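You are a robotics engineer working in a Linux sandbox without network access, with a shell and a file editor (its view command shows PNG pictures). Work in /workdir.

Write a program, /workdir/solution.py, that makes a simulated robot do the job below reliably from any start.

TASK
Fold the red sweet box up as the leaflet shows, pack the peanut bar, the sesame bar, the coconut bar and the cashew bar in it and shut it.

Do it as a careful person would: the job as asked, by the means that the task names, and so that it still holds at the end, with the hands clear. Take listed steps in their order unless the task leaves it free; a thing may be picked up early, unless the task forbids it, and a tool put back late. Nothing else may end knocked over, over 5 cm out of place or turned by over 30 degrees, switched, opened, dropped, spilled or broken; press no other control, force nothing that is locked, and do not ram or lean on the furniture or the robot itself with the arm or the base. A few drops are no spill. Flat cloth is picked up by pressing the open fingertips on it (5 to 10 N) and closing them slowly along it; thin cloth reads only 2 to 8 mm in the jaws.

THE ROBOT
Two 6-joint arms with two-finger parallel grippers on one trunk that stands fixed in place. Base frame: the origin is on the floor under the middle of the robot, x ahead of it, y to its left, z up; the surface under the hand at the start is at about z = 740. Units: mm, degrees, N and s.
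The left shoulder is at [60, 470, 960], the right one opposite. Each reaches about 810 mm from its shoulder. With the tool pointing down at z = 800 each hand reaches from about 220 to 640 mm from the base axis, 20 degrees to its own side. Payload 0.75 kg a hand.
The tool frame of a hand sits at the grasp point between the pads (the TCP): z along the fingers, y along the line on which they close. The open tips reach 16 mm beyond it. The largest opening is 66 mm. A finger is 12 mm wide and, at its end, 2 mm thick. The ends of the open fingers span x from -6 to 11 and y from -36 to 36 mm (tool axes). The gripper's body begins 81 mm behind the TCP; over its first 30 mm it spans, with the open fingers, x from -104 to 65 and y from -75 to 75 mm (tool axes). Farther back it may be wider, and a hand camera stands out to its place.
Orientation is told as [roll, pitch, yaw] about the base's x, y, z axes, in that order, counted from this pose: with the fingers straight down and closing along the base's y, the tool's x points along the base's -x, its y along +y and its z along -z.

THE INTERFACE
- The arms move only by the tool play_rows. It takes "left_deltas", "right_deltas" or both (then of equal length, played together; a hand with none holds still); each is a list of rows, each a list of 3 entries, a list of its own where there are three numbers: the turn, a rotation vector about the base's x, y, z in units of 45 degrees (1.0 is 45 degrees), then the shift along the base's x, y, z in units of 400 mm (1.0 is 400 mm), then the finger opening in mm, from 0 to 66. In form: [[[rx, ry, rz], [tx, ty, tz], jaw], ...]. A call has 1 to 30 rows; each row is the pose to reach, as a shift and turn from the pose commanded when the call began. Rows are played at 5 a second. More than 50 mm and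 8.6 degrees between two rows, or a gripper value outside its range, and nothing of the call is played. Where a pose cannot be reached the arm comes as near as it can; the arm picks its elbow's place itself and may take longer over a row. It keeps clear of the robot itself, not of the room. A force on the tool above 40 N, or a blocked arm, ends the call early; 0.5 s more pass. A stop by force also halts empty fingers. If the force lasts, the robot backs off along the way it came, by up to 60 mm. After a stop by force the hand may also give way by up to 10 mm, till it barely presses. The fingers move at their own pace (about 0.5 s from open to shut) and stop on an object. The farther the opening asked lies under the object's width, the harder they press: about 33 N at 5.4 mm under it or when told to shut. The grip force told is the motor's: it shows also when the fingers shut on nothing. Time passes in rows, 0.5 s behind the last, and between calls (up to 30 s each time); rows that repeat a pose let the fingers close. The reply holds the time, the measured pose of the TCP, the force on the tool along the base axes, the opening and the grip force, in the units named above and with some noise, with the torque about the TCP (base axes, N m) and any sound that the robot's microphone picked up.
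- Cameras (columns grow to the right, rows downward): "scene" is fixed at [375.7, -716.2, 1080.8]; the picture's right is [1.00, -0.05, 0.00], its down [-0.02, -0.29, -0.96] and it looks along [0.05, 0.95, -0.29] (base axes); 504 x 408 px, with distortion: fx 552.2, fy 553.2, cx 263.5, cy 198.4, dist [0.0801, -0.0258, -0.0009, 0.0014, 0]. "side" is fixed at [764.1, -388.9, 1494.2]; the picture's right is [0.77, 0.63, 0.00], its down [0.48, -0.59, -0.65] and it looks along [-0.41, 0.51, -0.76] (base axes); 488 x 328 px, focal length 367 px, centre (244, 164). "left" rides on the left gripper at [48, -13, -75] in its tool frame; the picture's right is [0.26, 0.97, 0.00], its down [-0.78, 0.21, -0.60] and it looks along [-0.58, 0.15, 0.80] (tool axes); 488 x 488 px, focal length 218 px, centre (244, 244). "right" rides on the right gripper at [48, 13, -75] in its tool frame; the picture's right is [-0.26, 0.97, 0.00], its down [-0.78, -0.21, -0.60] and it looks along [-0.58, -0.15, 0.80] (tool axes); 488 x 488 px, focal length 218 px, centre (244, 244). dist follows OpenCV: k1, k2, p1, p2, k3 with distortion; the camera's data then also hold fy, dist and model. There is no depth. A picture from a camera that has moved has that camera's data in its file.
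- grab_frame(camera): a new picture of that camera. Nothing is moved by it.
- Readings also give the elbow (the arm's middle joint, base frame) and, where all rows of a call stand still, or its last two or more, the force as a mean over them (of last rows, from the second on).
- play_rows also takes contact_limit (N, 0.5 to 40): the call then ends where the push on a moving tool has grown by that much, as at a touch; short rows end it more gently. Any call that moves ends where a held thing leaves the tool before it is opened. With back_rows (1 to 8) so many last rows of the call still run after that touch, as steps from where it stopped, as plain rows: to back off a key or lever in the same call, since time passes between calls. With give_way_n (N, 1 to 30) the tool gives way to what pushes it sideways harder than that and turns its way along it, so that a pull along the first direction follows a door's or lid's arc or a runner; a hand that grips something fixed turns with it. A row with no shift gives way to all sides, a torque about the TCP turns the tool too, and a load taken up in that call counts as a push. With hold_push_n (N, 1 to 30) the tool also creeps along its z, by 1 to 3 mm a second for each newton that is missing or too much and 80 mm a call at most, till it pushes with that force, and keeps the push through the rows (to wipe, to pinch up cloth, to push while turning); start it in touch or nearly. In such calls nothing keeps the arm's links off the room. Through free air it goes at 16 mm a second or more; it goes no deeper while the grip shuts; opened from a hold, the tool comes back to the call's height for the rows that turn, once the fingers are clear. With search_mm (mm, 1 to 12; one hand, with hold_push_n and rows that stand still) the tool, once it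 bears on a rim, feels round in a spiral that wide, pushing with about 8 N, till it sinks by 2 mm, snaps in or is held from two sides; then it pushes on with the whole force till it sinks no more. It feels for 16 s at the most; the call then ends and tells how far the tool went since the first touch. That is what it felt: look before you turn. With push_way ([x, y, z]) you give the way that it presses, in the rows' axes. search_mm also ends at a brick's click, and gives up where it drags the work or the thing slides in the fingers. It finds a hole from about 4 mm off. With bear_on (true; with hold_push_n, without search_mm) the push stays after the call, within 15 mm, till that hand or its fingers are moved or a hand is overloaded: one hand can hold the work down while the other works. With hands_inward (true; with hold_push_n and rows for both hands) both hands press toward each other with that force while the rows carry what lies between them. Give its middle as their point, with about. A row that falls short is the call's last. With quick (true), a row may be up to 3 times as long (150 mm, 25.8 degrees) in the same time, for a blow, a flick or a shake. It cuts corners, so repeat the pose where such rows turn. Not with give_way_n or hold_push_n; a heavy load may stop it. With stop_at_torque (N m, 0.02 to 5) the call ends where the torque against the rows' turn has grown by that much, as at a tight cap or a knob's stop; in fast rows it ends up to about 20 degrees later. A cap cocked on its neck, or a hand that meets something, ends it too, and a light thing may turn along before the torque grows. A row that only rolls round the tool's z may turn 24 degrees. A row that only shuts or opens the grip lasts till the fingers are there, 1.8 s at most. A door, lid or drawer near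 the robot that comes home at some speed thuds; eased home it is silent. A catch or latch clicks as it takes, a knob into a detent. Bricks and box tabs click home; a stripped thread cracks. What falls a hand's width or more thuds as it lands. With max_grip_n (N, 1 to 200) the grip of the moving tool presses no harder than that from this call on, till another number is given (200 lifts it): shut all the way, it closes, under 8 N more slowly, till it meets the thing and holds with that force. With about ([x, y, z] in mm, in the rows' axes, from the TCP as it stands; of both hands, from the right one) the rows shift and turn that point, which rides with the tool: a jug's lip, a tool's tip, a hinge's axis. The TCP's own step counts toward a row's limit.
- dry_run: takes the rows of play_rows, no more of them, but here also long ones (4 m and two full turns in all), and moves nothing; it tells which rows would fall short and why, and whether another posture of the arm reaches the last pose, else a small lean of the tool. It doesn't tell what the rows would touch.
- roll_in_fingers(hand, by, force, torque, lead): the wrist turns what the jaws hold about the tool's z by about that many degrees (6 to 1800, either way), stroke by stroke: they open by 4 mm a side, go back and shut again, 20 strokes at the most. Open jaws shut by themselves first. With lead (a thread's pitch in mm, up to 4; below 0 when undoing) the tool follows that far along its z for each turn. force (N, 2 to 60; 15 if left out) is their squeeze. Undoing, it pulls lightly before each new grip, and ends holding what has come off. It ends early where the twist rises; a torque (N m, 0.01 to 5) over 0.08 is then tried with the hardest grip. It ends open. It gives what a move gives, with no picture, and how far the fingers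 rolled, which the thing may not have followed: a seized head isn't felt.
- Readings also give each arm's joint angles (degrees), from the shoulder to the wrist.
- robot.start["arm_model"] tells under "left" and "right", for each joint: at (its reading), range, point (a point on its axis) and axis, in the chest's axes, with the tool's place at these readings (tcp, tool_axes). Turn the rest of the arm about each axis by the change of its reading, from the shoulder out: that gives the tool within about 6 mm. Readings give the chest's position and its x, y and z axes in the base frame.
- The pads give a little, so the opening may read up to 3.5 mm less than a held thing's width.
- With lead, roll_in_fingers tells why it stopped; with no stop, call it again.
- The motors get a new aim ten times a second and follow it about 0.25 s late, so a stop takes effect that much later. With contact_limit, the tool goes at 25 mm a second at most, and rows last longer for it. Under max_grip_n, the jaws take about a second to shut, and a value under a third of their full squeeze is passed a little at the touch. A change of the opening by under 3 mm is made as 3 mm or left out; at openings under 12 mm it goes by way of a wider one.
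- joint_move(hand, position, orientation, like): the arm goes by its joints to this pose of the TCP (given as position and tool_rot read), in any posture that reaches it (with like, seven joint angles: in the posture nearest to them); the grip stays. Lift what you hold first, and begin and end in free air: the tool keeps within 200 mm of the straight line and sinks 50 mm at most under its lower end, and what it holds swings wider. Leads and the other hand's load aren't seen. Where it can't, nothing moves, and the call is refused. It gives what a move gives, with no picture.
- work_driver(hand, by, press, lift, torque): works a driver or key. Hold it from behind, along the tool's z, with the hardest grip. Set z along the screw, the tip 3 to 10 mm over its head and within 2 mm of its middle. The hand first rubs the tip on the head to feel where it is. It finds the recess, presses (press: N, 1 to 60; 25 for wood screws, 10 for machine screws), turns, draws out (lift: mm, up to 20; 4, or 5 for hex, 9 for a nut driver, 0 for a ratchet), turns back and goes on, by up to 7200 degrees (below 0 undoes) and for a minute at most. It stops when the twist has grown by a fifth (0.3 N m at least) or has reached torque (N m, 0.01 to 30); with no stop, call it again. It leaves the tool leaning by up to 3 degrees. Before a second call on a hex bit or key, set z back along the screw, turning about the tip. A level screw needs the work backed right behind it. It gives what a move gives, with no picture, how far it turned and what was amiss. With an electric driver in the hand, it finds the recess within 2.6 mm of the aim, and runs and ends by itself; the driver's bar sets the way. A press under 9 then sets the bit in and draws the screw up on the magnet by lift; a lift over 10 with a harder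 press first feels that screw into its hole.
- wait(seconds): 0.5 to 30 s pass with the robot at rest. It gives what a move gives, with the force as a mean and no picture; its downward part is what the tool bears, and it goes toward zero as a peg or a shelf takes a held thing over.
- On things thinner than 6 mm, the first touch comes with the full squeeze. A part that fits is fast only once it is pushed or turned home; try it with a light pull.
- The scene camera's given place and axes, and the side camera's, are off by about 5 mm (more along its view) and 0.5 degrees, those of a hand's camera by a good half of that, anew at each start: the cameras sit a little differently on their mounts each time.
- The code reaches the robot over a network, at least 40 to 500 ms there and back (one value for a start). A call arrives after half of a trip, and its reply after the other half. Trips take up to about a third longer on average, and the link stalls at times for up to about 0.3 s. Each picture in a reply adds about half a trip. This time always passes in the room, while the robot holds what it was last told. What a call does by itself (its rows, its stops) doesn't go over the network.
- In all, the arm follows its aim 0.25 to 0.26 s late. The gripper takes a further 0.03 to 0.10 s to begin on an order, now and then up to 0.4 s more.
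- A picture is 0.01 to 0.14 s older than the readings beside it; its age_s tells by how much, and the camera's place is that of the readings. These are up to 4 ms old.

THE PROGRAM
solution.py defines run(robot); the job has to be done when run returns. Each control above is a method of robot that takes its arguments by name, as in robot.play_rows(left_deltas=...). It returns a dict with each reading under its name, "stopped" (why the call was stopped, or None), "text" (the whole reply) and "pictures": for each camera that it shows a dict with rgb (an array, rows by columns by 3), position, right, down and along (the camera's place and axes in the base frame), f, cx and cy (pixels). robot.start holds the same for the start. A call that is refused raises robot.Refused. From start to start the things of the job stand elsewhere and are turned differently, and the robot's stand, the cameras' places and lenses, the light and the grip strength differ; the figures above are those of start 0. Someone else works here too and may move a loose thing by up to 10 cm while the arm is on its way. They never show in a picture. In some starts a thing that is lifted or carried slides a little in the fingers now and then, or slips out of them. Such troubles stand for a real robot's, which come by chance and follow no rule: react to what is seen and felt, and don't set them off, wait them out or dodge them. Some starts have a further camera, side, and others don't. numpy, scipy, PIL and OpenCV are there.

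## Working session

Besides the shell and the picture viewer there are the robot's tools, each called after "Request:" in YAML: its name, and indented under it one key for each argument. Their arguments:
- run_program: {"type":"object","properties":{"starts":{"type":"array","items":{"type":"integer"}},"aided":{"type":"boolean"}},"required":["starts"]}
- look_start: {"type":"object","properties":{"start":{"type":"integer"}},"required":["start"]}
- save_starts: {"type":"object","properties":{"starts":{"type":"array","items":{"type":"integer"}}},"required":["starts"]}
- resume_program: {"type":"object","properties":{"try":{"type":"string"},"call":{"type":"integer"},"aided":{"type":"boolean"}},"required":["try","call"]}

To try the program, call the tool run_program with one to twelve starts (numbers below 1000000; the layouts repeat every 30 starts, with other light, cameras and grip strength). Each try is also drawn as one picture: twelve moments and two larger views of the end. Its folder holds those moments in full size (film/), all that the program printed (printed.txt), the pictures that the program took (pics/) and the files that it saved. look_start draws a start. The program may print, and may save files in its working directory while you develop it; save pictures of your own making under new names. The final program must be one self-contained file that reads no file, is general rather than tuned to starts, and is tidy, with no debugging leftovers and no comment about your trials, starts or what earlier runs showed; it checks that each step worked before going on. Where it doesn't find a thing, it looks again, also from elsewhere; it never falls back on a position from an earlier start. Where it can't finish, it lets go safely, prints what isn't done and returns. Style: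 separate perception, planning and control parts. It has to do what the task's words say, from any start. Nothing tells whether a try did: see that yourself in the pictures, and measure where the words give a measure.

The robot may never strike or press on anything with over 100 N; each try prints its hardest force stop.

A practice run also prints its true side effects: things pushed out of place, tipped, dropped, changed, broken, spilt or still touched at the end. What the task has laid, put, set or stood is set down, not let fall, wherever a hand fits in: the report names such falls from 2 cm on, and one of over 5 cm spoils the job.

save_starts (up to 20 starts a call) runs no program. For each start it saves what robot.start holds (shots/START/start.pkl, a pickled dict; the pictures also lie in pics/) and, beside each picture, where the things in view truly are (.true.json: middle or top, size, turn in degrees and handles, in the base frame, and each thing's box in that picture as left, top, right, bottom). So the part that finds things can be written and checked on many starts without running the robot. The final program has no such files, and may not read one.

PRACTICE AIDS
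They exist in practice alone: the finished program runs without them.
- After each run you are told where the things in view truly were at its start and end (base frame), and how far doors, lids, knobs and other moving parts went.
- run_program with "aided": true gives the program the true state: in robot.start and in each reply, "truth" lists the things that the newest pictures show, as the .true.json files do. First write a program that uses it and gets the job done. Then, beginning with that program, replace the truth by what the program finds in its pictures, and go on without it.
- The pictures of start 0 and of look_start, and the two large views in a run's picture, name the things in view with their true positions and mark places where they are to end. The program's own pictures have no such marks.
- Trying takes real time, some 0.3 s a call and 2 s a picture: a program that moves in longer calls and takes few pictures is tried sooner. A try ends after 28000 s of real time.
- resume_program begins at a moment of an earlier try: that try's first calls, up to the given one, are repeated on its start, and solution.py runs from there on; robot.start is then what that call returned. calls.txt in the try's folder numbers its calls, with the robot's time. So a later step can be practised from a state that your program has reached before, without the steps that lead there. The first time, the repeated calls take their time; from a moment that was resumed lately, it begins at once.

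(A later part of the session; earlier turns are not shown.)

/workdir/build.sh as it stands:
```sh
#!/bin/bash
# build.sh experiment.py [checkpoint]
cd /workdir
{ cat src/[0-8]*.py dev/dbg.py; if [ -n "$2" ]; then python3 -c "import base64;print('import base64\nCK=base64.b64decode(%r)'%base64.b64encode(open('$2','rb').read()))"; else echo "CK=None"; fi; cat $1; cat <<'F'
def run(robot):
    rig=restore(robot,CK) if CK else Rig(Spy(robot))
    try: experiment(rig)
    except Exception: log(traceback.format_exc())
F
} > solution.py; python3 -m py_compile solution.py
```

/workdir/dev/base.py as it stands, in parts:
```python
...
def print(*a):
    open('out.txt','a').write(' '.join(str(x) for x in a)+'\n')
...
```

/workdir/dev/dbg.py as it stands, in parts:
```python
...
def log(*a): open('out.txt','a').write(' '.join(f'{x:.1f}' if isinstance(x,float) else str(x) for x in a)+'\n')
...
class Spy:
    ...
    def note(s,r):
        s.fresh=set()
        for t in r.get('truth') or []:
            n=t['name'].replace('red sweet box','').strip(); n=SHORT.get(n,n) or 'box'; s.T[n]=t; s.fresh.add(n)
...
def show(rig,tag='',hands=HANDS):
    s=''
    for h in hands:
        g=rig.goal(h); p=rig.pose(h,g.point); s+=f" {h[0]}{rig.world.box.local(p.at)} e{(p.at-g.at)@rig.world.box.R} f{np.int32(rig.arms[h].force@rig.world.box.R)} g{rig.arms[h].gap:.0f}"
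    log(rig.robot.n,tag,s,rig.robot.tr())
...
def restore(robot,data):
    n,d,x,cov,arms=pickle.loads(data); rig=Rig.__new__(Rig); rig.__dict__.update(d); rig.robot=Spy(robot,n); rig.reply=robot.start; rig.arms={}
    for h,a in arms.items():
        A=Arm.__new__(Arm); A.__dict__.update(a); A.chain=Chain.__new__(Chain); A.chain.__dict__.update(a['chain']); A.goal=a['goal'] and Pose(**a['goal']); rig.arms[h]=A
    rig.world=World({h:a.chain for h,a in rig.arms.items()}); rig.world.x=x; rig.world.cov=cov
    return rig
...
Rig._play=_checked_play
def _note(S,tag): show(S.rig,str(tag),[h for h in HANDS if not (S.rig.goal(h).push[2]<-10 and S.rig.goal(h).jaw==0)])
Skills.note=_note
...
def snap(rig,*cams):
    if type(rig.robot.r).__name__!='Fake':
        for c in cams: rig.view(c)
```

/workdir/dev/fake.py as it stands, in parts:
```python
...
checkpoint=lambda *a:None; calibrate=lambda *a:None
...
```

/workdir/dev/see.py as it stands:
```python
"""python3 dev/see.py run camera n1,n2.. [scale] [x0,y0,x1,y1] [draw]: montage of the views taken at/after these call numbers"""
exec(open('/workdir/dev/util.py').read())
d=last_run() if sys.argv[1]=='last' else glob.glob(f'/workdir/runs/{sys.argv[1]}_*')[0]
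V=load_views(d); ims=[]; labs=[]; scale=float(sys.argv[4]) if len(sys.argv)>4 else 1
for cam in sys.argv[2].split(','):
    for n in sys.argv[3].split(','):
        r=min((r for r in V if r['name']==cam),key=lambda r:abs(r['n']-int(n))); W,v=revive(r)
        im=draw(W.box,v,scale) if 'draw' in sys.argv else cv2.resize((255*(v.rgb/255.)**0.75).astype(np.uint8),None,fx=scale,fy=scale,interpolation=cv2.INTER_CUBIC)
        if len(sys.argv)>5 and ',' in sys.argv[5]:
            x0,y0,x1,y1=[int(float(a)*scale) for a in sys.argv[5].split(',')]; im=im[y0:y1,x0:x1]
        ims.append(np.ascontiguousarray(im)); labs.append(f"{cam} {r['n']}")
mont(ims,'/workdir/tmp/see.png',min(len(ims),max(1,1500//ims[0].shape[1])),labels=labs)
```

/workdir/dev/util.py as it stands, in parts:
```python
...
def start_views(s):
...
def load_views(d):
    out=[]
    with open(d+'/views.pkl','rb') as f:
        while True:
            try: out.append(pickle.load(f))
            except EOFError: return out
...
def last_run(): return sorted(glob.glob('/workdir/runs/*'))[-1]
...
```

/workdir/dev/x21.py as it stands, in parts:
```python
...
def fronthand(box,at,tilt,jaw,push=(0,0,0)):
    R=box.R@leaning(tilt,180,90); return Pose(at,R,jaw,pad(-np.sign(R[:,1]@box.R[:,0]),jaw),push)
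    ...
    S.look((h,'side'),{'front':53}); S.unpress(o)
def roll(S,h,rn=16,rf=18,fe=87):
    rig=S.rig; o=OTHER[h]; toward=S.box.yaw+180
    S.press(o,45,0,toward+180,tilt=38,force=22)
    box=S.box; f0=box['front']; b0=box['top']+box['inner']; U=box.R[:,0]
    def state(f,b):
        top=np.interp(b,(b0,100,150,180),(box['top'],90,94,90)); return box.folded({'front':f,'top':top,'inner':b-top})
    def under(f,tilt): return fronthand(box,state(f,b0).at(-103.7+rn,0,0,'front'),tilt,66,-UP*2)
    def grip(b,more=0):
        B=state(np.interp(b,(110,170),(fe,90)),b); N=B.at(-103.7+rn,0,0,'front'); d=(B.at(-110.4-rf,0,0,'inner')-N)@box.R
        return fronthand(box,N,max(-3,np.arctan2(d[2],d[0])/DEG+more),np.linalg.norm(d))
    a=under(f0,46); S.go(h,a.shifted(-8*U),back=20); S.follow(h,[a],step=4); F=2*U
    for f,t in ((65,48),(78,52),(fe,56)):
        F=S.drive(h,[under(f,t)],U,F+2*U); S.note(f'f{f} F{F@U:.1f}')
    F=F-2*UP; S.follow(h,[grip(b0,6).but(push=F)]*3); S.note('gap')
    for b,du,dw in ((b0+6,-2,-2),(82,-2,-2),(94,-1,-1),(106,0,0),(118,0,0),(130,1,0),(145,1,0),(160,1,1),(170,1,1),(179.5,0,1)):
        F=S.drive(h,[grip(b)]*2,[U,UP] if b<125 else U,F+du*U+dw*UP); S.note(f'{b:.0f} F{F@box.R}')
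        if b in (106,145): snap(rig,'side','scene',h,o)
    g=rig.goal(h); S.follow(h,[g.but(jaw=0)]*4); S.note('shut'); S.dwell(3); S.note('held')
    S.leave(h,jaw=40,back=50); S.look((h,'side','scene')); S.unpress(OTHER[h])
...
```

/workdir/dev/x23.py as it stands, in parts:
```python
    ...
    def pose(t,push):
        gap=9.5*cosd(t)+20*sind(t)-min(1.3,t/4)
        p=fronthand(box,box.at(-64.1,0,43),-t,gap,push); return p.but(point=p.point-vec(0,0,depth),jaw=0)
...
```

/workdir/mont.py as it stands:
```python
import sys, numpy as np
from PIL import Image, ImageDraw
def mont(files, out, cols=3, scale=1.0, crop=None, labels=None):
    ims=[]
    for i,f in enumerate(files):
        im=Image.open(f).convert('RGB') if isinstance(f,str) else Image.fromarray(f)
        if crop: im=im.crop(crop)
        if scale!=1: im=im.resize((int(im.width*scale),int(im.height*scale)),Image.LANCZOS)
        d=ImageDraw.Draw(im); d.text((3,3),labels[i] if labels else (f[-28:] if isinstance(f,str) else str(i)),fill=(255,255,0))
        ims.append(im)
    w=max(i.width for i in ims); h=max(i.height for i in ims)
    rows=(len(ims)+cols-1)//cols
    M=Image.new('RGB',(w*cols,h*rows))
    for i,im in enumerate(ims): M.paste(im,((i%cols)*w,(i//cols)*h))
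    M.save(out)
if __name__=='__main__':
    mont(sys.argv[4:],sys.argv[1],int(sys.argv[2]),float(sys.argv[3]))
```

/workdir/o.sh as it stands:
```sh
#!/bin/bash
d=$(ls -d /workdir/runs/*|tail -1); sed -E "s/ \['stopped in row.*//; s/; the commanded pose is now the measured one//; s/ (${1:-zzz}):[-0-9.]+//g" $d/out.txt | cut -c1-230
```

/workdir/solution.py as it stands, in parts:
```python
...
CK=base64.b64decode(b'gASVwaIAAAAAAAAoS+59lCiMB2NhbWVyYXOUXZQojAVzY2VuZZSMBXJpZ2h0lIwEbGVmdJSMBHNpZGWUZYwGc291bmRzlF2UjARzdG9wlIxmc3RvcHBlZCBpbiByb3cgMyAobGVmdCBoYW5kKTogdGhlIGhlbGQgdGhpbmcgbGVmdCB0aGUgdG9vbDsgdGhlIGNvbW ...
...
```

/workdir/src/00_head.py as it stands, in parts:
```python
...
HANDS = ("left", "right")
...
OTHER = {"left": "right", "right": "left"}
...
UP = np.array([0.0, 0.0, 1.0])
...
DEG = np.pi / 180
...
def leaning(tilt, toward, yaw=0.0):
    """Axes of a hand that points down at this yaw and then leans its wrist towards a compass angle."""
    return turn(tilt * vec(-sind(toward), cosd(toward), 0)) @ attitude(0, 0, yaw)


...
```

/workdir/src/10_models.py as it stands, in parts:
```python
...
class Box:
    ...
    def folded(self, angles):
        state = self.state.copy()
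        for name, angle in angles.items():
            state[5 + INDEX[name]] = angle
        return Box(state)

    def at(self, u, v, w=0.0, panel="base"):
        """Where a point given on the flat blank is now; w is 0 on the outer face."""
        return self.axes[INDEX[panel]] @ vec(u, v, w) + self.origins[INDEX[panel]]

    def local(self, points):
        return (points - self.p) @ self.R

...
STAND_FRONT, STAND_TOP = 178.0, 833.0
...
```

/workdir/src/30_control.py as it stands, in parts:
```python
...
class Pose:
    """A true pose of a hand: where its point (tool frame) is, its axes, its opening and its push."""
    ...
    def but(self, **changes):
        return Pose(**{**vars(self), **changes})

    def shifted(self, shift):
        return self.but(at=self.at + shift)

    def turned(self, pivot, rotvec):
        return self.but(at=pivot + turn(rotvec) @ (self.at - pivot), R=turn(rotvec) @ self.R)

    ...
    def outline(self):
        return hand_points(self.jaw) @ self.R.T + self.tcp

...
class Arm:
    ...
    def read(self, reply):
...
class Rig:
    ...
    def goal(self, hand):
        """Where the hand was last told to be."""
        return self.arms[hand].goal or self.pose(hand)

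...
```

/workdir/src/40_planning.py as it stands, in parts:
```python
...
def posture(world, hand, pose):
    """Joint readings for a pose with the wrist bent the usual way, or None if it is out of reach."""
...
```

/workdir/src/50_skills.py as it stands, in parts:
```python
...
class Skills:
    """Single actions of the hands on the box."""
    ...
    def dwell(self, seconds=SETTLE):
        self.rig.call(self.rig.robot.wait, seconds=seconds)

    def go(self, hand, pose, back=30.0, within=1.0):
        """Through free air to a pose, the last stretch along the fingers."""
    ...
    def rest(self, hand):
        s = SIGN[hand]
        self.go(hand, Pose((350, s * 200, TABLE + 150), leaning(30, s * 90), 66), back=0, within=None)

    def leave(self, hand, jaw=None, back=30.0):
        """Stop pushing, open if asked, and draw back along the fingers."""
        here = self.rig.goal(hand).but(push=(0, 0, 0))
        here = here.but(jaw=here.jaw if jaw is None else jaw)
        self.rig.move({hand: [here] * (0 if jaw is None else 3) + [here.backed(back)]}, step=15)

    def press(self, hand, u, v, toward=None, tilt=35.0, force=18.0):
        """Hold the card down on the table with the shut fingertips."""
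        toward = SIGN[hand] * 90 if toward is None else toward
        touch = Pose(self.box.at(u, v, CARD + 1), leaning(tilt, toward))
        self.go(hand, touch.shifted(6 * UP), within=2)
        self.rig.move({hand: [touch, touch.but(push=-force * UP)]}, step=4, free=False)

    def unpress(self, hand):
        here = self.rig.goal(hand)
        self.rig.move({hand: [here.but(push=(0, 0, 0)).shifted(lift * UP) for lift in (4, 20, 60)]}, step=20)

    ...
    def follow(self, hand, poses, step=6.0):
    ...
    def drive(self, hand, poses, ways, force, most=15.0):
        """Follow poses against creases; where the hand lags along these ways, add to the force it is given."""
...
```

Request:
resume_program:
  try: "034_start2"
  call: 238
  aided: true

```text
start 2: the program ran to its end; ended at 567 s after 17 calls; force stops 0; side effects: none; picture: runs/035_start2/film.png
truly, at the start (base frame, mm): red sweet box middle [380.0, -21.0, 741.0], turned -91.0 degrees; peanut bar middle [338.0, 253.0, 748.0], turned -105.0 degrees; red sweet box inside top [381.0, -21.0, 743.0], turned -91.0 degrees; sesame bar middle [489.0, 209.0, 748.0], turned 85.0 degrees; coconut bar middle [281.0, -263.0, 748.0], turned 62.0 degrees; cashew bar middle [376.0, -287.0, 748.0], turned 52.0 degrees; red sweet box right side middle [377.0, -144.0, 741.0], turned to 0.0 degrees (shut 90.0, open 0.0); red sweet box right back ear middle [459.0, -145.0, 741.0], turned to 0.0 degrees (shut 90.0, open 0.0); red sweet box right front ear middle [292.0, -141.0, 741.0], turned to -0.0 degrees (shut 90.0, open 0.0); red sweet box back wall middle [463.0, -24.0, 741.0], turned to -0.0 degrees (shut 90.0, open 0.0); red sweet box right lid wing middle [541.0, -138.0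, 741.0], turned to 0.0 degrees (shut 90.0, open 0.0); red sweet box front wall middle [296.0, -19.0, 741.0], turned to -0.0 degrees (shut 90.0, open 0.0); red sweet box wall top middle [273.0, -19.0, 741.0], turned to -0.0 degrees (shut 90.0, open 0.0); red sweet box inner wall middle [249.0, -18.0, 741.0], turned to 0.0 degrees (shut 90.0, open 0.0); red sweet box lid middle [541.0, -26.0, 741.0], turned to -0.0 degrees (shut 90.0, open 0.0); red sweet box left front ear middle [298.0, 103.0, 741.0], turned to -0.0 degrees (shut 90.0, open 0.0)
truly, at the end (base frame, mm): red sweet box middle [394.0, 35.0, 742.0], turned -171.0 degrees; peanut bar middle [338.0, 253.0, 748.0], turned -105.0 degrees; red sweet box inside top [394.0, 33.0, 743.0], turned -171.0 degrees; sesame bar middle [494.0, 212.0, 748.0], turned 89.0 degrees; coconut bar middle [281.0, -263.0, 748.0], turned 62.0 degrees; cashew bar middle [376.0, -287.0, 748.0], turned 52.0 degrees; red sweet box inner wall middle [383.0, 103.0, 788.0], turned to 73.2 degrees (shut 90.0, open 0.0); red sweet box wall top middle [380.0, 122.0, 778.0], turned to 34.0 degrees (shut 90.0, open 0.0); red sweet box front wall middle [382.0, 109.0, 758.0], turned to 52.7 degrees (shut 90.0, open 0.0); red sweet box left front ear middle [460.0, 108.0, 763.0], turned to 85.2 degrees (shut 90.0, open 0.0); red sweet box right front ear middle [308.0, 84.0, 764.0], turned to 84.4 degrees (shut 90.0, open 0.0); red sweet box left side middle [495.0, 51.0, 762.0], turned to 87.5 degrees (shut 90.0, open 0.0); red sweet box right side middle [293.0, 19.0, 762.0], turned to 86.4 degrees (shut 90.0, open 0.0); red sweet box left back ear middle [483.0, -15.0, 763.0], turned to 78.9 degrees (shut 90.0, open 0.0); red sweet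 box right back ear middle [325.0, -40.0, 763.0], turned to 79.6 degrees (shut 90.0, open 0.0); red sweet box back wall middle [407.0, -47.0, 742.0], turned to -0.0 degrees (shut 90.0, open 0.0)
truly, parts that move: red sweet box right side turns from 90 (shut) to 0 (open) degrees: 0 at the start, 0 to 87.5 on the way, 86.4 at the end; red sweet box right back ear turns from 90 (shut) to 0 (open) degrees: 0 at the start, 0 to 79.9 on the way, 79.6 at the end; red sweet box right front ear turns from 90 (shut) to 0 (open) degrees: -0 at the start, -0 to 101.6 on the way, 84.4 at the end; red sweet box back wall turns from 90 (shut) to 0 (open) degrees: -0 at the start, -0.3 to 8.5 on the way, -0 at the end; red sweet box right lid wing turns from 90 (shut) to 0 (open) degrees: 0 at the start, 0 to 0.1 on the way, 0.1 at the end; red sweet box front wall turns from 90 (shut) to 0 (open) degrees: -0 at the start, -0.1 to 92 on the way, 52.7 at the end; red sweet box wall top turns from 90 (shut) to 0 (open) degrees: -0 at the start, -0 to 60.4 on the way, 34 at the end; red sweet box inner wall turns from 90 (shut) to 0 (open) degrees: 0 at the start, 0 to 124 on the way, 73.2 at the end
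```

```bash
cd /workdir && ./o.sh 'lbe|rbe'
```

```text
241 free  r[238.5 -81.1 153.5] e[ 0.5 -2.5  3.5] f[0 0 0] g66 front:90.6 top:59.9 inner:119.4 ls:87.5 lfe:90.0 rs:87.5 rfe:90.0 box[391  47 742] y-81
243 8  r[238.6 -81.1 153.5] e[ 0.5 -2.5  3.5] f[0 0 0] g66 front:90.6 top:60.2 inner:119.2 ls:87.5 lfe:90.0 rs:87.5 rfe:90.0 box[391  47 741] y-81
245 14  r[238.6 -81.  153.6] e[ 0.5 -2.4  3.6] f[0 0 0] g66 front:90.6 top:60.3 inner:119.1 ls:87.5 lfe:90.0 rs:87.5 rfe:90.0 box[391  47 741] y-81
247 20  r[238.5 -80.9 153.6] e[ 0.4 -2.3  3.6] f[0 0 0] g66 front:90.6 top:60.3 inner:119.0 ls:87.5 lfe:90.0 rs:87.5 rfe:90.0 box[391  47 741] y-81
249 26  r[238.5 -80.9 153.7] e[ 0.4 -2.3  3.7] f[0 0 0] g66 front:90.6 top:60.4 inner:119.0 ls:87.5 lfe:90.0 rs:87.5 rfe:90.0 box[391  47 741] y-81
250 held  r[238.5 -80.8 153.7] e[ 0.4 -2.2  3.7] f[0 0 0] g66 front:90.6 top:60.4 inner:119.0 ls:87.5 lfe:90.0 rs:87.5 rfe:90.0 box[391  47 741] y-81
255 look ('left', 'side', 'scene') 493 [391.9  35.7 -80.7] front:52.7 top:34.0 inner:73.2 ls:87.5 lfe:85.2 rs:86.4 rfe:84.4 box[394  35 742] y-81
CHECKPOINT rolled 255
```

```bash
cd /workdir && rm -f tmp/*.png && python3 - <<'E'
exec(open('/workdir/dev/util.py').read())
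V=load_views(last_run())
for r in V: print(r['n'],r['name'],{h:round(g,1) for h,(q,g) in r['qs'].items()},[ (k,r['T'][k].get('pivot'),r['T'][k].get('handles')) for k in ('front','top','inner') if k in r['T']])
E
python3 dev/see.py 034 right 234,238,241 2.2 260,0,488,300
```

```text
243 side {'left': 9.3, 'right': 65.9} [('front', [382.0, 109.0, 741.0], None), ('top', [382.0, 109.0, 782.0], None), ('inner', [383.0, 103.0, 786.0], [[383.0, 103.0, 754.0]])]
245 side {'left': 10.9, 'right': 65.9} [('front', [382.0, 109.0, 741.0], None), ('top', [382.0, 109.0, 782.0], None), ('inner', [383.0, 103.0, 786.0], [[383.0, 103.0, 754.0]])]
247 side {'left': 13.1, 'right': 65.9} [('front', [382.0, 109.0, 741.0], None), ('top', [382.0, 109.0, 782.0], None), ('inner', [383.0, 103.0, 786.0], [[383.0, 103.0, 753.0]])]
249 side {'left': 15.7, 'right': 65.9} [('front', [382.0, 109.0, 741.0], None), ('top', [382.0, 109.0, 782.0], None), ('inner', [383.0, 103.0, 786.0], [[383.0, 103.0, 753.0]])]
253 left {'left': 37.1, 'right': 65.9} [('front', [384.0, 97.0, 741.0], None), ('top', [380.0, 121.0, 774.0], None), ('inner', [380.0, 122.0, 781.0], [[385.0, 92.0, 792.0]])]
254 side {'left': 37.1, 'right': 65.9} [('front', [384.0, 97.0, 741.0], None), ('top', [380.0, 121.0, 774.0], None), ('inner', [380.0, 122.0, 781.0], [[385.0, 92.0, 792.0]])]
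255 scene {'left': 37.1, 'right': 65.9} [('front', [384.0, 97.0, 741.0], None), ('top', [380.0, 121.0, 774.0], None), ('inner', [380.0, 122.0, 781.0], [[385.0, 92.0, 792.0]])]
```

View /workdir/tmp/see.png

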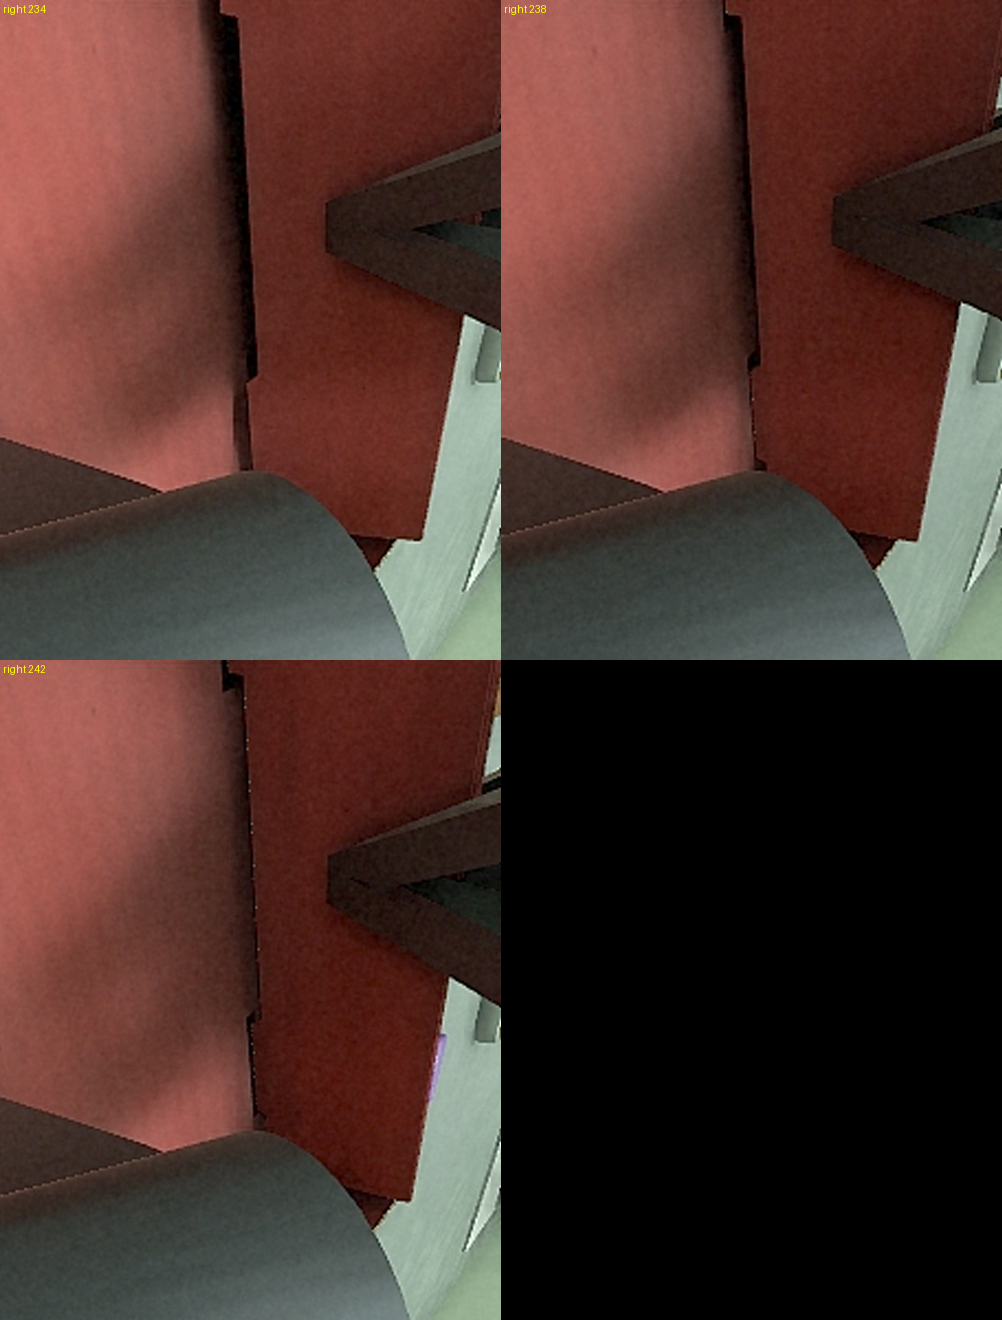

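```bash
cd /workdir && python3 - <<'E'
s=open('dev/x21.py').read()
c=s.index('def roll(')
open('dev/x24.py','w').write(s[:c]+'''def roll(S,h,rn=17,rf=21,fe=85):
    rig=S.rig; o=OTHER[h]; toward=S.box.yaw+180
    S.press(o,46,0,toward+180,tilt=38,force=22)
    box=S.box; f0=box['front']; b0=box['top']+box['inner']; U=box.R[:,0]
    def state(f,b):
        top=np.interp(b,(b0,100,118,135,150,160,180),(box['top'],88,88,80,70,62,60)); return box.folded({'front':f,'top':top,'inner':b-top})
    def under(f,tilt): return fronthand(box,state(f,b0).at(-103.7+rn,0,0,'front'),tilt,66,-UP*2)
    def grip(b,more=0):
        B=state(np.interp(b,(110,160),(fe,90)),b); N=B.at(-103.7+rn,0,0,'front'); d=(B.at(-110.4-rf,0,0,'inner')-N)@box.R
        t=np.arctan2(d[2],d[0])/DEG+more
        return fronthand(box,N,np.clip(t,.6*(180-b)*(b>140),.85*(180-b)+1),np.linalg.norm(d))
    a=under(f0,46); S.go(h,a.shifted(-8*U),back=20); S.follow(h,[a],step=4); F=2*U
    for f,t in ((65,48),(78,52),(fe,55)):
        F=S.drive(h,[under(f,t)],U,F+U); S.note(f'f{f} F{F@U:.1f}')
    F=F-2*UP; S.follow(h,[grip(b0,4).but(push=F)]*3); S.note('gap')
    for b,du,dw in ((b0+6,-2,-2),(82,-1,-2),(94,0,-1),(106,0,0),(118,1,0),(130,1,0),(145,1,0),(160,1,1),(170,1,1),(179.5,0,1)):
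        F=S.drive(h,[grip(b)]*2,[U,UP] if b<125 else U,F+du*U+dw*UP)
        if b>140: snap(rig,'side')
        S.note(f'{b:.0f} F{F@box.R}')
    g=rig.goal(h); S.follow(h,[g.but(jaw=0)]*4); snap(rig,'side'); S.note('shut'); checkpoint(rig,'shut')
    S.follow(h,[g.but(jaw=0,push=-9*UP)]); S.unpress(o); S.rest(o); g=rig.goal(h)
    for t in (6,12):
        S.follow(h,[g.turned(box.at(-64.1,0,43),box.R[:,1]*t)]); snap(rig,'side'); S.note(t)
    for j in (8,10,12,14):
        S.follow(h,[rig.goal(h).but(jaw=j)]*3); snap(rig,'side'); S.note(f'jaw{j}')
    S.leave(h,jaw=36,back=50); S.look((h,'side','scene'))
def experiment(rig):
    S=Skills(rig); h='left'; o='right'
    if CK is None: S.look((),{'left side':86,'right side':86,'front':52,'top':61,**{a+b:80 for a in HANDS for b in (' front ear',' back ear')}})
    roll(S,h); checkpoint(rig,'rolled')
''')
E
sed -i 's/S.rig.goal(h).push\[2\]<-10 and/S.rig.goal(h).push[2]<-15 and/' dev/dbg.py
python3 dev/fake.py dev/x24.py 393 45 -80 | grep -v "^  - " && ./build.sh dev/x24.py runs/033_start2/frontup.ck
```

```text
calls 29 rows 150 cpu 1
```

Request:
resume_program:
  try: "033_start2"
  call: 196
  aided: true

```text
start 2: the program ran to its end; ended at 551 s after 51 calls; force stops 0; side effects: none; picture: runs/036_start2/film.png
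truly, at the start (base frame, mm): red sweet box middle [380.0, -21.0, 741.0], turned -91.0 degrees; peanut bar middle [338.0, 253.0, 748.0], turned -105.0 degrees; red sweet box inside top [381.0, -21.0, 743.0], turned -91.0 degrees; sesame bar middle [489.0, 209.0, 748.0], turned 85.0 degrees; coconut bar middle [281.0, -263.0, 748.0], turned 62.0 degrees; cashew bar middle [376.0, -287.0, 748.0], turned 52.0 degrees; red sweet box right side middle [377.0, -144.0, 741.0], turned to 0.0 degrees (shut 90.0, open 0.0); red sweet box right back ear middle [459.0, -145.0, 741.0], turned to 0.0 degrees (shut 90.0, open 0.0); red sweet box right front ear middle [292.0, -141.0, 741.0], turned to -0.0 degrees (shut 90.0, open 0.0); red sweet box back wall middle [463.0, -24.0, 741.0], turned to -0.0 degrees (shut 90.0, open 0.0); red sweet box right lid wing middle [541.0, -138.0, 741.0], turned to 0.0 degrees (shut 90.0, open 0.0); red sweet box front wall middle [296.0, -19.0, 741.0], turned to -0.0 degrees (shut 90.0, open 0.0); red sweet box wall top middle [273.0, -19.0, 741.0], turned to -0.0 degrees (shut 90.0, open 0.0); red sweet box inner wall middle [249.0, -18.0, 741.0], turned to 0.0 degrees (shut 90.0, open 0.0); red sweet box lid middle [541.0, -26.0, 741.0], turned to -0.0 degrees (shut 90.0, open 0.0); red sweet box left front ear middle [298.0, 103.0, 741.0], turned to -0.0 degrees (shut 90.0, open 0.0)
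truly, at the end (base frame, mm): red sweet box middle [396.0, 47.0, 742.0], turned -171.0 degrees; peanut bar middle [338.0, 253.0, 748.0], turned -105.0 degrees; red sweet box inside top [397.0, 45.0, 743.0], turned -171.0 degrees; sesame bar middle [490.0, 213.0, 748.0], turned 84.0 degrees; coconut bar middle [281.0, -263.0, 748.0], turned 62.0 degrees; cashew bar middle [376.0, -287.0, 748.0], turned 52.0 degrees; red sweet box inner wall middle [386.0, 113.0, 790.0], turned to 33.0 degrees (shut 90.0, open 0.0); red sweet box wall top middle [384.0, 132.0, 777.0], turned to 64.9 degrees (shut 90.0, open 0.0); red sweet box front wall middle [385.0, 121.0, 758.0], turned to 52.9 degrees (shut 90.0, open 0.0); red sweet box left front ear middle [463.0, 119.0, 763.0], turned to 85.9 degrees (shut 90.0, open 0.0); red sweet box right front ear middle [311.0, 96.0, 763.0], turned to 84.4 degrees (shut 90.0, open 0.0); red sweet box left side middle [497.0, 63.0, 762.0], turned to 88.4 degrees (shut 90.0, open 0.0); red sweet box right side middle [295.0, 32.0, 762.0], turned to 86.5 degrees (shut 90.0, open 0.0); red sweet box left back ear middle [484.0, -4.0, 763.0], turned to 78.9 degrees (shut 90.0, open 0.0); red sweet box right back ear middle [327.0, -28.0, 763.0], turned to 79.6 degrees (shut 90.0, open 0.0); red sweet box back wall middle [409.0, -35.0, 742.0], turned to 0.1 degrees (shut 90.0, open 0.0)
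truly, parts that move: red sweet box right side turns from 90 (shut) to 0 (open) degrees: 0 at the start, 0 to 91.9 on the way, 86.5 at the end; red sweet box right back ear turns from 90 (shut) to 0 (open) degrees: 0 at the start, 0 to 79.8 on the way, 79.6 at the end; red sweet box right front ear turns from 90 (shut) to 0 (open) degrees: -0 at the start, -0 to 102.1 on the way, 84.4 at the end; red sweet box back wall turns from 90 (shut) to 0 (open) degrees: -0 at the start, -0 to 0.1 on the way, 0.1 at the end; red sweet box right lid wing turns from 90 (shut) to 0 (open) degrees: 0 at the start, 0 to 0 on the way, 0 at the end; red sweet box front wall turns from 90 (shut) to 0 (open) degrees: -0 at the start, -0 to 91.9 on the way, 52.9 at the end; red sweet box wall top turns from 90 (shut) to 0 (open) degrees: -0 at the start, -0 to 98.3 on the way, 64.9 at the end; red sweet box inner wall turns from 90 (shut) to 0 (open) degrees: 0 at the start, 0 to 58.6 on the way, 33 at the end
```

```bash
cd /workdir && ./o.sh 'lbe|rbe' | sed -E 's/ r\[2[^g]*g66//'
```

```text
206 f65 F3.0  l[-74.1   0.5  21.7] e[-0.   0.5 -1. ] f[-2  1  2] g66 front:61.8 top:61.0 ls:81.6 lfe:83.3 rfe:82.8 box[392  44 741] y-81
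207 f78 F3.7  l[-68.5   0.3  24.4] e[ 0.6  0.3 -0.4] f[-1  2  3] g66 front:77.1 top:61.0 ls:81.5 lfe:86.8 rfe:86.6 box[392  44 741] y-81
208 f85 F4.3  l[-65.7   0.4  24.8] e[ 0.5  0.4 -0.5] f[-2  2  4] g66 front:83.8 top:61.0 ls:81.5 lfe:90.0 rfe:90.0 box[392  44 741] y-81
209 gap  l[-64.7  -3.4  25.2] e[ 1.5 -3.4 -0.2] f[-1  2  4] g41 front:86.4 top:59.8 ls:82.0 lfe:92.9 rfe:93.4 box[392  44 741] y-81
210 67 F[ 1.2 -0.  -2.8]  l[-65.2  -2.9  24.5] e[ 1.  -2.9 -0.8] f[-3  0 -5] g41 front:84.4 top:68.1 inner:3.0 ls:82.1 lfe:91.3 rfe:91.3 box[392  44 741] y-81
211 82 F[-1.  -0.  -3.5]  l[-65.3  -2.1  24.4] e[ 0.9 -2.1 -1. ] f[-2 -1 -3] g37 front:86.1 top:78.4 inner:5.4 ls:85.4 lfe:94.1 rfe:94.1 box[392  44 741] y-81
212 94 F[-1.  -0.  -4.6]  l[-66.   -0.5  25.6] e[ 0.2 -0.5  0.2] f[-1 -1 -4] g34 front:84.6 top:88.3 inner:5.3 ls:87.9 lfe:91.8 rfe:91.8 box[392  44 741] y-81
213 106 F[-1.6 -0.  -4.3]  l[-65.4   0.4  25.4] e[0.8 0.4 0. ] f[-7 -7  6] g32 front:86.2 top:96.4 inner:6.6 ls:90.2 lfe:91.3 rfe:91.5 box[392  44 741] y-81
214 118 F[-1.2 -0.  -4.7]  l[-64.4   0.5  26.5] e[1.5 0.5 1.1] f[-8 -7  8] g30 front:87.4 top:96.7 inner:12.6 ls:90.9 lfe:92.8 rfe:92.9 box[392  44 741] y-81
215 130 F[-1.  -0.  -4.7]  l[-63.9   1.   26.8] e[1.4 1.  1.3] f[-8 -8  9] g27 front:88.3 top:97.8 inner:22.2 ls:91.1 lfe:89.5 rfe:93.5 box[392  44 741] y-81
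217 145 F[-0.7 -0.  -4.7]  l[-63.4   0.8  27.5] e[1.3 0.8 1.9] f[ 3  0 -2] g23 front:88.3 top:97.8 inner:24.2 ls:91.1 lfe:89.5 rfe:93.0 box[392  44 741] y-81
219 160 F[ 0.1 -0.  -3.7]  l[-63.7   1.4  27.8] e[0.4 1.4 2.2] f[-9 -6 11] g18 front:88.3 top:97.6 inner:46.3 ls:91.1 lfe:89.5 rfe:91.0 box[392  44 741] y-81
221 170 F[ 0.4 -0.  -2.7]  l[-62.9   1.6  27.7] e[1.2 1.6 2.1] f[-12  -8   6] g15 front:88.5 top:98.2 inner:58.5 ls:91.1 lfe:89.5 rfe:89.5 box[392  44 741] y-81
226 180 F[-5.3 -0.  -1.7]  l[-61.4   1.9  28.8] e[2.7 1.9 3.2] f[-11 -11  10] g15 front:88.5 top:98.3 inner:58.3 ls:91.1 lfe:89.5 rfe:89.5 box[392  44 741] y-81
228 shut  l[-61.4   2.1  28.8] e[2.7 2.1 3.2] f[-10  -9  10] g15 front:88.5 top:98.3 inner:58.3 ls:91.1 lfe:89.5 rfe:89.5 box[392  44 741] y-81
CHECKPOINT shut 228
233 6  l[-61.    2.3  28.5] e[5.  2.3 2.8] f[-9 -7 14] g16 front:88.7 top:98.1 inner:58.6 ls:91.1 lfe:89.5 rs:91.9 rfe:89.5 box[393  44 741] y-81
235 12  l[-61.1   2.3  28.4] e[6.6 2.3 2.4] f[-5 -5 10] g18 front:88.7 top:98.1 inner:58.6 ls:91.1 lfe:89.5 rs:91.9 rfe:89.5 box[393  44 741] y-81
237 jaw8  l[-61.1   2.3  28.4] e[6.7 2.3 2.4] f[-5 -6 11] g18 front:88.7 top:98.1 inner:58.6 ls:91.1 lfe:89.5 rs:91.9 rfe:89.5 box[393  44 741] y-81
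239 jaw10  l[-61.1   2.4  28.4] e[6.7 2.4 2.4] f[-4 -6 11] g18 front:88.7 top:98.1 inner:58.6 ls:91.1 lfe:89.5 rs:91.9 rfe:89.5 box[393  44 741] y-81
241 jaw12  l[-61.1   2.4  28.4] e[6.7 2.4 2.4] f[-4 -5 11] g18 front:88.7 top:98.1 inner:58.6 ls:91.1 lfe:89.5 rs:91.9 rfe:89.5 box[393  44 741] y-81
243 jaw14  l[-61.1   2.4  28.4] e[6.7 2.4 2.4] f[-3 -4 11] g18 front:88.7 top:98.1 inner:58.6 ls:91.1 lfe:89.5 rs:91.9 rfe:89.5 box[393  44 741] y-81
247 look ('left', 'side', 'scene') 555 [393.3  46.7 -81.2] front:52.9 top:64.9 inner:33.0 ls:88.4 lfe:85.9 rs:86.5 rfe:84.4 box[396  47 742] y-81
CHECKPOINT rolled 247
```

```bash
cd /workdir && python3 - <<'E'
s=open('dev/x24.py').read()
a=s.index('def experiment(')
open('dev/x25.py','w').write(s[:a]+'''def experiment(rig):
    S=Skills(rig); h='left'; o='right'; box=S.box
    S.follow(h,[rig.goal(h).but(jaw=0,push=-8*UP)]); S.unpress(o); S.rest(o); g=rig.goal(h)
    g=g.but(at=rig.pose(h,g.point).at)
    for t in (8,16,10,4,-2,-8,-14,-20,-10,0,8,16,8,0,-8,-14,-6,0,6,12):
        S.follow(h,[g.turned(box.at(-62,0,34),box.R[:,1]*t)]); snap(rig,'side'); S.note(f'{-t} grip{rig.arms[h].grip:.0f}')
    S.leave(h,jaw=36,back=50); S.look((h,'side','scene'))
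''')
E
./build.sh dev/x25.py runs/036_start2/shut.ck
```

```text
(no output)
```

Request:
resume_program:
  try: "036_start2"
  call: 228
  aided: true

```text
start 2: the program ran to its end; ended at 571 s after 47 calls; force stops 0; side effects: none; picture: runs/037_start2/film.png
truly, at the start (base frame, mm): red sweet box middle [380.0, -21.0, 741.0], turned -91.0 degrees; peanut bar middle [338.0, 253.0, 748.0], turned -105.0 degrees; red sweet box inside top [381.0, -21.0, 743.0], turned -91.0 degrees; sesame bar middle [489.0, 209.0, 748.0], turned 85.0 degrees; coconut bar middle [281.0, -263.0, 748.0], turned 62.0 degrees; cashew bar middle [376.0, -287.0, 748.0], turned 52.0 degrees; red sweet box right side middle [377.0, -144.0, 741.0], turned to 0.0 degrees (shut 90.0, open 0.0); red sweet box right back ear middle [459.0, -145.0, 741.0], turned to 0.0 degrees (shut 90.0, open 0.0); red sweet box right front ear middle [292.0, -141.0, 741.0], turned to -0.0 degrees (shut 90.0, open 0.0); red sweet box back wall middle [463.0, -24.0, 741.0], turned to -0.0 degrees (shut 90.0, open 0.0); red sweet box right lid wing middle [541.0, -138.0, 741.0], turned to 0.0 degrees (shut 90.0, open 0.0); red sweet box front wall middle [296.0, -19.0, 741.0], turned to -0.0 degrees (shut 90.0, open 0.0); red sweet box wall top middle [273.0, -19.0, 741.0], turned to -0.0 degrees (shut 90.0, open 0.0); red sweet box inner wall middle [249.0, -18.0, 741.0], turned to 0.0 degrees (shut 90.0, open 0.0); red sweet box lid middle [541.0, -26.0, 741.0], turned to -0.0 degrees (shut 90.0, open 0.0); red sweet box left front ear middle [298.0, 103.0, 741.0], turned to -0.0 degrees (shut 90.0, open 0.0)
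truly, at the end (base frame, mm): red sweet box middle [398.0, 46.0, 742.0], turned -171.0 degrees; peanut bar middle [338.0, 253.0, 748.0], turned -105.0 degrees; red sweet box inside top [398.0, 44.0, 743.0], turned -171.0 degrees; sesame bar middle [490.0, 213.0, 748.0], turned 84.0 degrees; coconut bar middle [281.0, -263.0, 748.0], turned 62.0 degrees; cashew bar middle [376.0, -287.0, 748.0], turned 52.0 degrees; red sweet box inner wall middle [388.0, 112.0, 790.0], turned to 33.7 degrees (shut 90.0, open 0.0); red sweet box wall top middle [385.0, 131.0, 777.0], turned to 64.9 degrees (shut 90.0, open 0.0); red sweet box front wall middle [386.0, 120.0, 758.0], turned to 52.9 degrees (shut 90.0, open 0.0); red sweet box left front ear middle [464.0, 119.0, 763.0], turned to 85.9 degrees (shut 90.0, open 0.0); red sweet box right front ear middle [312.0, 95.0, 763.0], turned to 84.4 degrees (shut 90.0, open 0.0); red sweet box left side middle [499.0, 62.0, 762.0], turned to 88.4 degrees (shut 90.0, open 0.0); red sweet box right side middle [297.0, 30.0, 762.0], turned to 86.4 degrees (shut 90.0, open 0.0); red sweet box left back ear middle [486.0, -4.0, 763.0], turned to 79.0 degrees (shut 90.0, open 0.0); red sweet box right back ear middle [329.0, -29.0, 763.0], turned to 79.7 degrees (shut 90.0, open 0.0); red sweet box back wall middle [411.0, -36.0, 742.0], turned to -0.0 degrees (shut 90.0, open 0.0)
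truly, parts that move: red sweet box right side turns from 90 (shut) to 0 (open) degrees: 0 at the start, 0 to 91.9 on the way, 86.4 at the end; red sweet box right back ear turns from 90 (shut) to 0 (open) degrees: 0 at the start, 0 to 79.8 on the way, 79.7 at the end; red sweet box right front ear turns from 90 (shut) to 0 (open) degrees: -0 at the start, -0 to 94.1 on the way, 84.4 at the end; red sweet box back wall turns from 90 (shut) to 0 (open) degrees: -0 at the start, -0.1 to -0 on the way, -0 at the end; red sweet box right lid wing turns from 90 (shut) to 0 (open) degrees: 0 at the start, 0 to 0 on the way, 0 at the end; red sweet box front wall turns from 90 (shut) to 0 (open) degrees: -0 at the start, -0 to 88.9 on the way, 52.9 at the end; red sweet box wall top turns from 90 (shut) to 0 (open) degrees: -0 at the start, -0 to 98.3 on the way, 64.9 at the end; red sweet box inner wall turns from 90 (shut) to 0 (open) degrees: 0 at the start, 0 to 59.6 on the way, 33.7 at the end
```

```bash
cd /workdir && ./o.sh 'lbe|rbe|lfe|rfe|ls|rs' | sed -E 's/ r\[2[^g]*g66//'
```

```text
233 -8 grip20  l[-59.5   4.7  28.5] e[ 2.   2.6 -0.1] f[-12  -8  11] g17 front:88.7 top:98.1 inner:58.5 box[395  42 741] y-81
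235 -16 grip20  l[-59.2   5.1  28.7] e[3.  3.  0.2] f[-12  -7  10] g20 front:88.9 top:97.5 inner:59.1 box[395  42 741] y-81
237 -10 grip20  l[-59.2   5.3  29.6] e[2.5 3.1 1. ] f[11  4  2] g17 front:88.9 top:97.4 inner:59.3 box[395  42 741] y-81
239 -4 grip20  l[-59.2   5.   30.1] e[2.  2.9 1.5] f[10  3  1] g15 front:88.9 top:97.4 inner:59.3 box[395  42 741] y-81
241 2 grip20  l[-59.4   5.   29.9] e[1.1 2.9 1.2] f[8 4 3] g14 front:88.8 top:97.5 inner:59.3 box[395  42 741] y-81
243 8 grip20  l[-59.8   5.1  30.1] e[0.2 3.  1.2] f[8 3 3] g13 front:88.4 top:97.8 inner:59.4 box[396  42 741] y-81
245 14 grip20  l[-60.    5.3  30.1] e[-0.5  3.1  0.9] f[6 4 1] g13 front:88.4 top:97.8 inner:59.4 box[396  42 741] y-81
247 20 grip18  l[-60.1   5.4  30.3] e[-1.1  3.3  0.9] f[6 5 2] g13 front:88.4 top:97.8 inner:59.4 box[396  42 742] y-81 TILT1
249 10 grip19  l[-61.2   6.4  30.4] e[-1.3  4.3  1.4] f[-11  -7  13] g13 front:88.4 top:97.8 inner:59.4 box[397  44 741] y-81
251 0 grip20  l[-60.7   6.4  30.3] e[0.1 4.3 1.6] f[-11  -8  13] g14 front:88.4 top:97.8 inner:59.4 box[397  44 741] y-81
253 -8 grip20  l[-60.9   6.7  29.9] e[0.6 4.6 1.3] f[-12  -8  11] g16 front:88.5 top:97.8 inner:59.4 box[397  44 741] y-81
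255 -16 grip20  l[-60.8   6.7  29.5] e[1.5 4.6 0.9] f[-9 -6  9] g19 front:88.5 top:97.7 inner:59.5 box[397  44 741] y-81
257 -8 grip20  l[-60.4   6.7  30.2] e[1.  4.6 1.6] f[10  4  4] g16 front:88.5 top:97.5 inner:59.6 box[397  43 741] y-81
259 0 grip20  l[-60.5   6.7  30.6] e[0.3 4.6 1.9] f[7 3 3] g14 front:88.5 top:97.5 inner:59.6 box[397  43 741] y-81
261 8 grip19  l[-60.7   6.7  30.7] e[-0.7  4.6  1.7] f[6 3 3] g13 front:88.4 top:97.6 inner:59.6 box[397  43 741] y-81
263 14 grip18  l[-60.7   7.   30.7] e[-1.2  4.9  1.5] f[4 3 4] g13 front:88.4 top:97.6 inner:59.6 box[397  43 741] y-81
265 6 grip19  l[-61.    7.1  31. ] e[-0.9  5.   2.2] f[-9 -7 12] g13 front:88.4 top:97.7 inner:59.6 box[397  44 741] y-81
267 0 grip20  l[-61.   7.  31.] e[-0.2  4.9  2.3] f[-11  -7  12] g14 front:88.4 top:97.7 inner:59.5 box[397  44 741] y-81
269 -6 grip20  l[-60.8   7.3  30.8] e[0.5 5.2 2.2] f[-12  -7  12] g15 front:88.5 top:97.7 inner:59.5 box[397  44 741] y-81
271 -12 grip20  l[-60.8   7.2  30.5] e[1.1 5.1 1.9] f[-11  -6   9] g17 front:88.5 top:97.7 inner:59.5 box[397  44 741] y-81
   ? call 272  left {'inner': 0}
275 look ('left', 'side', 'scene') 555 [394.8  45.9 -80.8] front:52.9 top:64.9 inner:33.7 box[398  46 742] y-81
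```

```bash
cd /workdir && cat dev/util.py | head -40 && cat > dev/an15.py <<'E'
exec(open('/workdir/dev/util.py').read())
exec(open('/workdir/dev/dbg.py').read())
class R0: start=start_views(2)[0]; Refused=RuntimeError
rig=restore(R0,open('/workdir/runs/034_start2/shut.ck','rb').read()); W=rig.world
box=W.box.folded({'front':90,'top':60,'inner':120,'left side':87,'right side':87})
L0=rig.goal('left').but(jaw=10)
for dv in (0,30):
  L=L0.shifted(dv*box.R[:,1]); tree=cKDTree(L.outline()); res=[]
  for v in (-85,-70,-55):
    for tilt in (15,25,35,45):
      for toward in (0,-30,-60,-90,-120):
        for yaw in range(-180,180,30):
            p=Pose(box.at(-57,v,48),box.R@leaning(tilt,toward,yaw)); P=p.outline(); c=tree.query(P)[0].min()
            if c<12: continue
            st=np.maximum(P[:,0]-STAND_FRONT,P[:,2]-STAND_TOP).min()
            q=posture(W,'right',p)
            if q is None or q[4]<22: continue
            res.append((round(min(c,st)),v,tilt,toward,yaw,np.int32(q)))
  res.sort(key=lambda r:-r[0]+r[2]*.4)
  print('dv',dv)
  for r in res[:10]: print(r)
E
python3 dev/an15.py
```

```text
import sys,pickle,glob,json,time,os
sys.path.insert(0,'/workdir')
from mont import mont
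for _f in sorted(glob.glob('/workdir/src/[0-8]*.py')): exec(compile(open(_f).read(),_f,'exec'))
np.set_printoptions(precision=2,suppress=True,linewidth=220)
K6=[0,1,3,4,5,6]
def draw(box,v,scale=1,gamma=0.8):
    im=cv2.resize((255*(v.rgb/255.)**gamma).astype(np.uint8),None,fx=scale,fy=scale).copy(); k=RIM[:,0].astype(int)
    n=box.axes[k][:,:,2]; P=np.einsum('nij,nj->ni',box.axes[k][:,:,:2],RIM[:,1:3])+box.origins[k]; P=P+n*CARD*(((v.eye-P)*n).sum(1)>0)[:,None]
    vis=(box.first_hit(v.eye,P-v.eye)[1]>1-2/np.linalg.norm(P-v.eye,axis=1))&((P-v.eye)@v.R[:,2]>20)
    for p in (v.project(P[vis])+.5)*scale-.5: cv2.circle(im,(int(round(p[0])),int(round(p[1]))),max(0,int(scale)-1),(0,255,255),-1)
    return im
def start_views(s):
    d=pickle.load(open(f'/workdir/shots/{s}/start.pkl','rb'))
    ch={h:Chain(d['arm_model'][h],d['chest position'],d['chest axes']) for h in HANDS}
    vs=[View(n,p) for n,p in d['pictures'].items()]
    for v in vs:
        if v.name in HANDS:
            o,a=camera_mount(v.name); R=v.told_R@a.T; v.q=ch[v.name].solve(v.told_eye-R@o,R,ch[v.name].at)[0]; v.gap=66
    T={}
    for f in glob.glob(f'/workdir/shots/{s}/pics/*.true.json'):
        for t in json.load(open(f))['things']: T[t['name']]=t
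    return d,ch,vs,T
def load_views(d):
    out=[]
    with open(d+'/views.pkl','rb') as f:
        while True:
            try: out.append(pickle.load(f))
            except EOFError: return out
def revive(r):
    ch={}
    for h,c in r['chains'].items(): ch[h]=Chain.__new__(Chain); ch[h].__dict__.update(c)
    W=World(ch); W.x=r['x'].copy(); W.cov=r['cov'].copy(); v=View(r['name'],r['pic']); v.q=r['q']; v.gap=r['gap']; W.place(v); return W,v
def last_run(): return sorted(glob.glob('/workdir/runs/*'))[-1]
def load_states(d):
    out=[]
    with open(d+'/states.pkl','rb') as f:
        while True:
            try: out.append(pickle.load(f))
            except EOFError: return out
dv 0
(15, -85, 25, -90, 30, array([ 73,  55,  54, -22,  61, 133], dtype=int32))
(14, -85, 25, -60, -150, array([ 70,  47,  68, -16,  43, -48], dtype=int32))
(18, -85, 35, -60, 90, array([ 71,  44,  79, -34,  31,  89], dtype=int32))
(13, -85, 25, -90, -120, array([ 73,  55,  52, -22,  62, -76], dtype=int32))
(13, -85, 25, -90, -60, array([  73,   55,   54,  -22,   61, -136], dtype=int32))
(13, -85, 25, -90, 0, array([ 73,  55,  54, -22,  61, 163], dtype=int32))
(13, -85, 25, -90, 150, array([ 73,  56,  51, -22,  62,  12], dtype=int32))
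(12, -85, 25, -60, 0, array([ 69,  47,  70, -16,  42, 161], dtype=int32))
(12, -85, 25, -90, -90, array([  73,   55,   53,  -22,   61, -106], dtype=int32))
(12, -85, 25, -90, 60, array([ 73,  55,  53, -22,  62, 102], dtype=int32))
dv 30
(28, -85, 25, -60, 90, array([ 69,  47,  68, -16,  42,  71], dtype=int32))
(27, -70, 25, -90, 60, array([ 71,  57,  49, -22,  63, 100], dtype=int32))
(27, -70, 25, -90, 120, array([ 71,  58,  48, -21,  63,  40], dtype=int32))
(26, -85, 25, -60, 60, array([ 69,  47,  69, -16,  42, 101], dtype=int32))
(26, -85, 25, -60, 120, array([ 69,  47,  68, -16,  43,  41], dtype=int32))
(30, -55, 35, -90, 90, array([ 73,  57,  53, -34,  58,  79], dtype=int32))
(25, -70, 25, -90, 90, array([ 71,  57,  48, -22,  63,  70], dtype=int32))
(29, -70, 35, -60, 120, array([ 70,  45,  76, -32,  31,  56], dtype=int32))
(33, -55, 45, -60, 90, array([ 70,  45,  82, -59,  24, 112], dtype=int32))
(24, -85, 25, -60, -120, array([ 70,  47,  69, -16,  42, -77], dtype=int32))
```

```bash
cd /workdir && python3 - <<'E'
s=open('dev/x22.py').read()
a=s.index('def experiment(')
open('dev/x26.py','w').write(s[:a]+'''def experiment(rig):
    S=Skills(rig); h='left'; o='right'; box=S.box; W=rig.world
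    g=rig.goal(h); g=g.but(at=rig.pose(h,g.point).at,jaw=0,push=-8*UP)
    S.follow(h,[g]); S.unpress(o); S.look((o,'side')); box=S.box; snap(rig,'side'); S.note('free')
    here=rig.pose(h); u=box.local(here.at)[0]; log('u',u)
    p=Pose(box.at(u+1.5,-85,47.5),box.R@leaning(35,-65,90))
    S.go(o,p.shifted(8*UP),back=20); snap(rig,o,h,'side'); S.note('over')
    for F in (5,10,15,20,25,30,35):
        S.follow(o,[p.but(push=-F*UP)]); S.dwell(2); snap(rig,'side'); show(rig,f'F{F}')
        if rig.robot.T['top']['now']>86: break
    snap(rig,o); S.unpress(o); snap(rig,'side'); S.note('up'); S.rest(o)
    S.leave(h,jaw=36,back=50); S.look((h,'side','scene')); checkpoint(rig,'rolled')
''')
E
./build.sh dev/x26.py runs/034_start2/shut.ck
```

```text
(no output)
```

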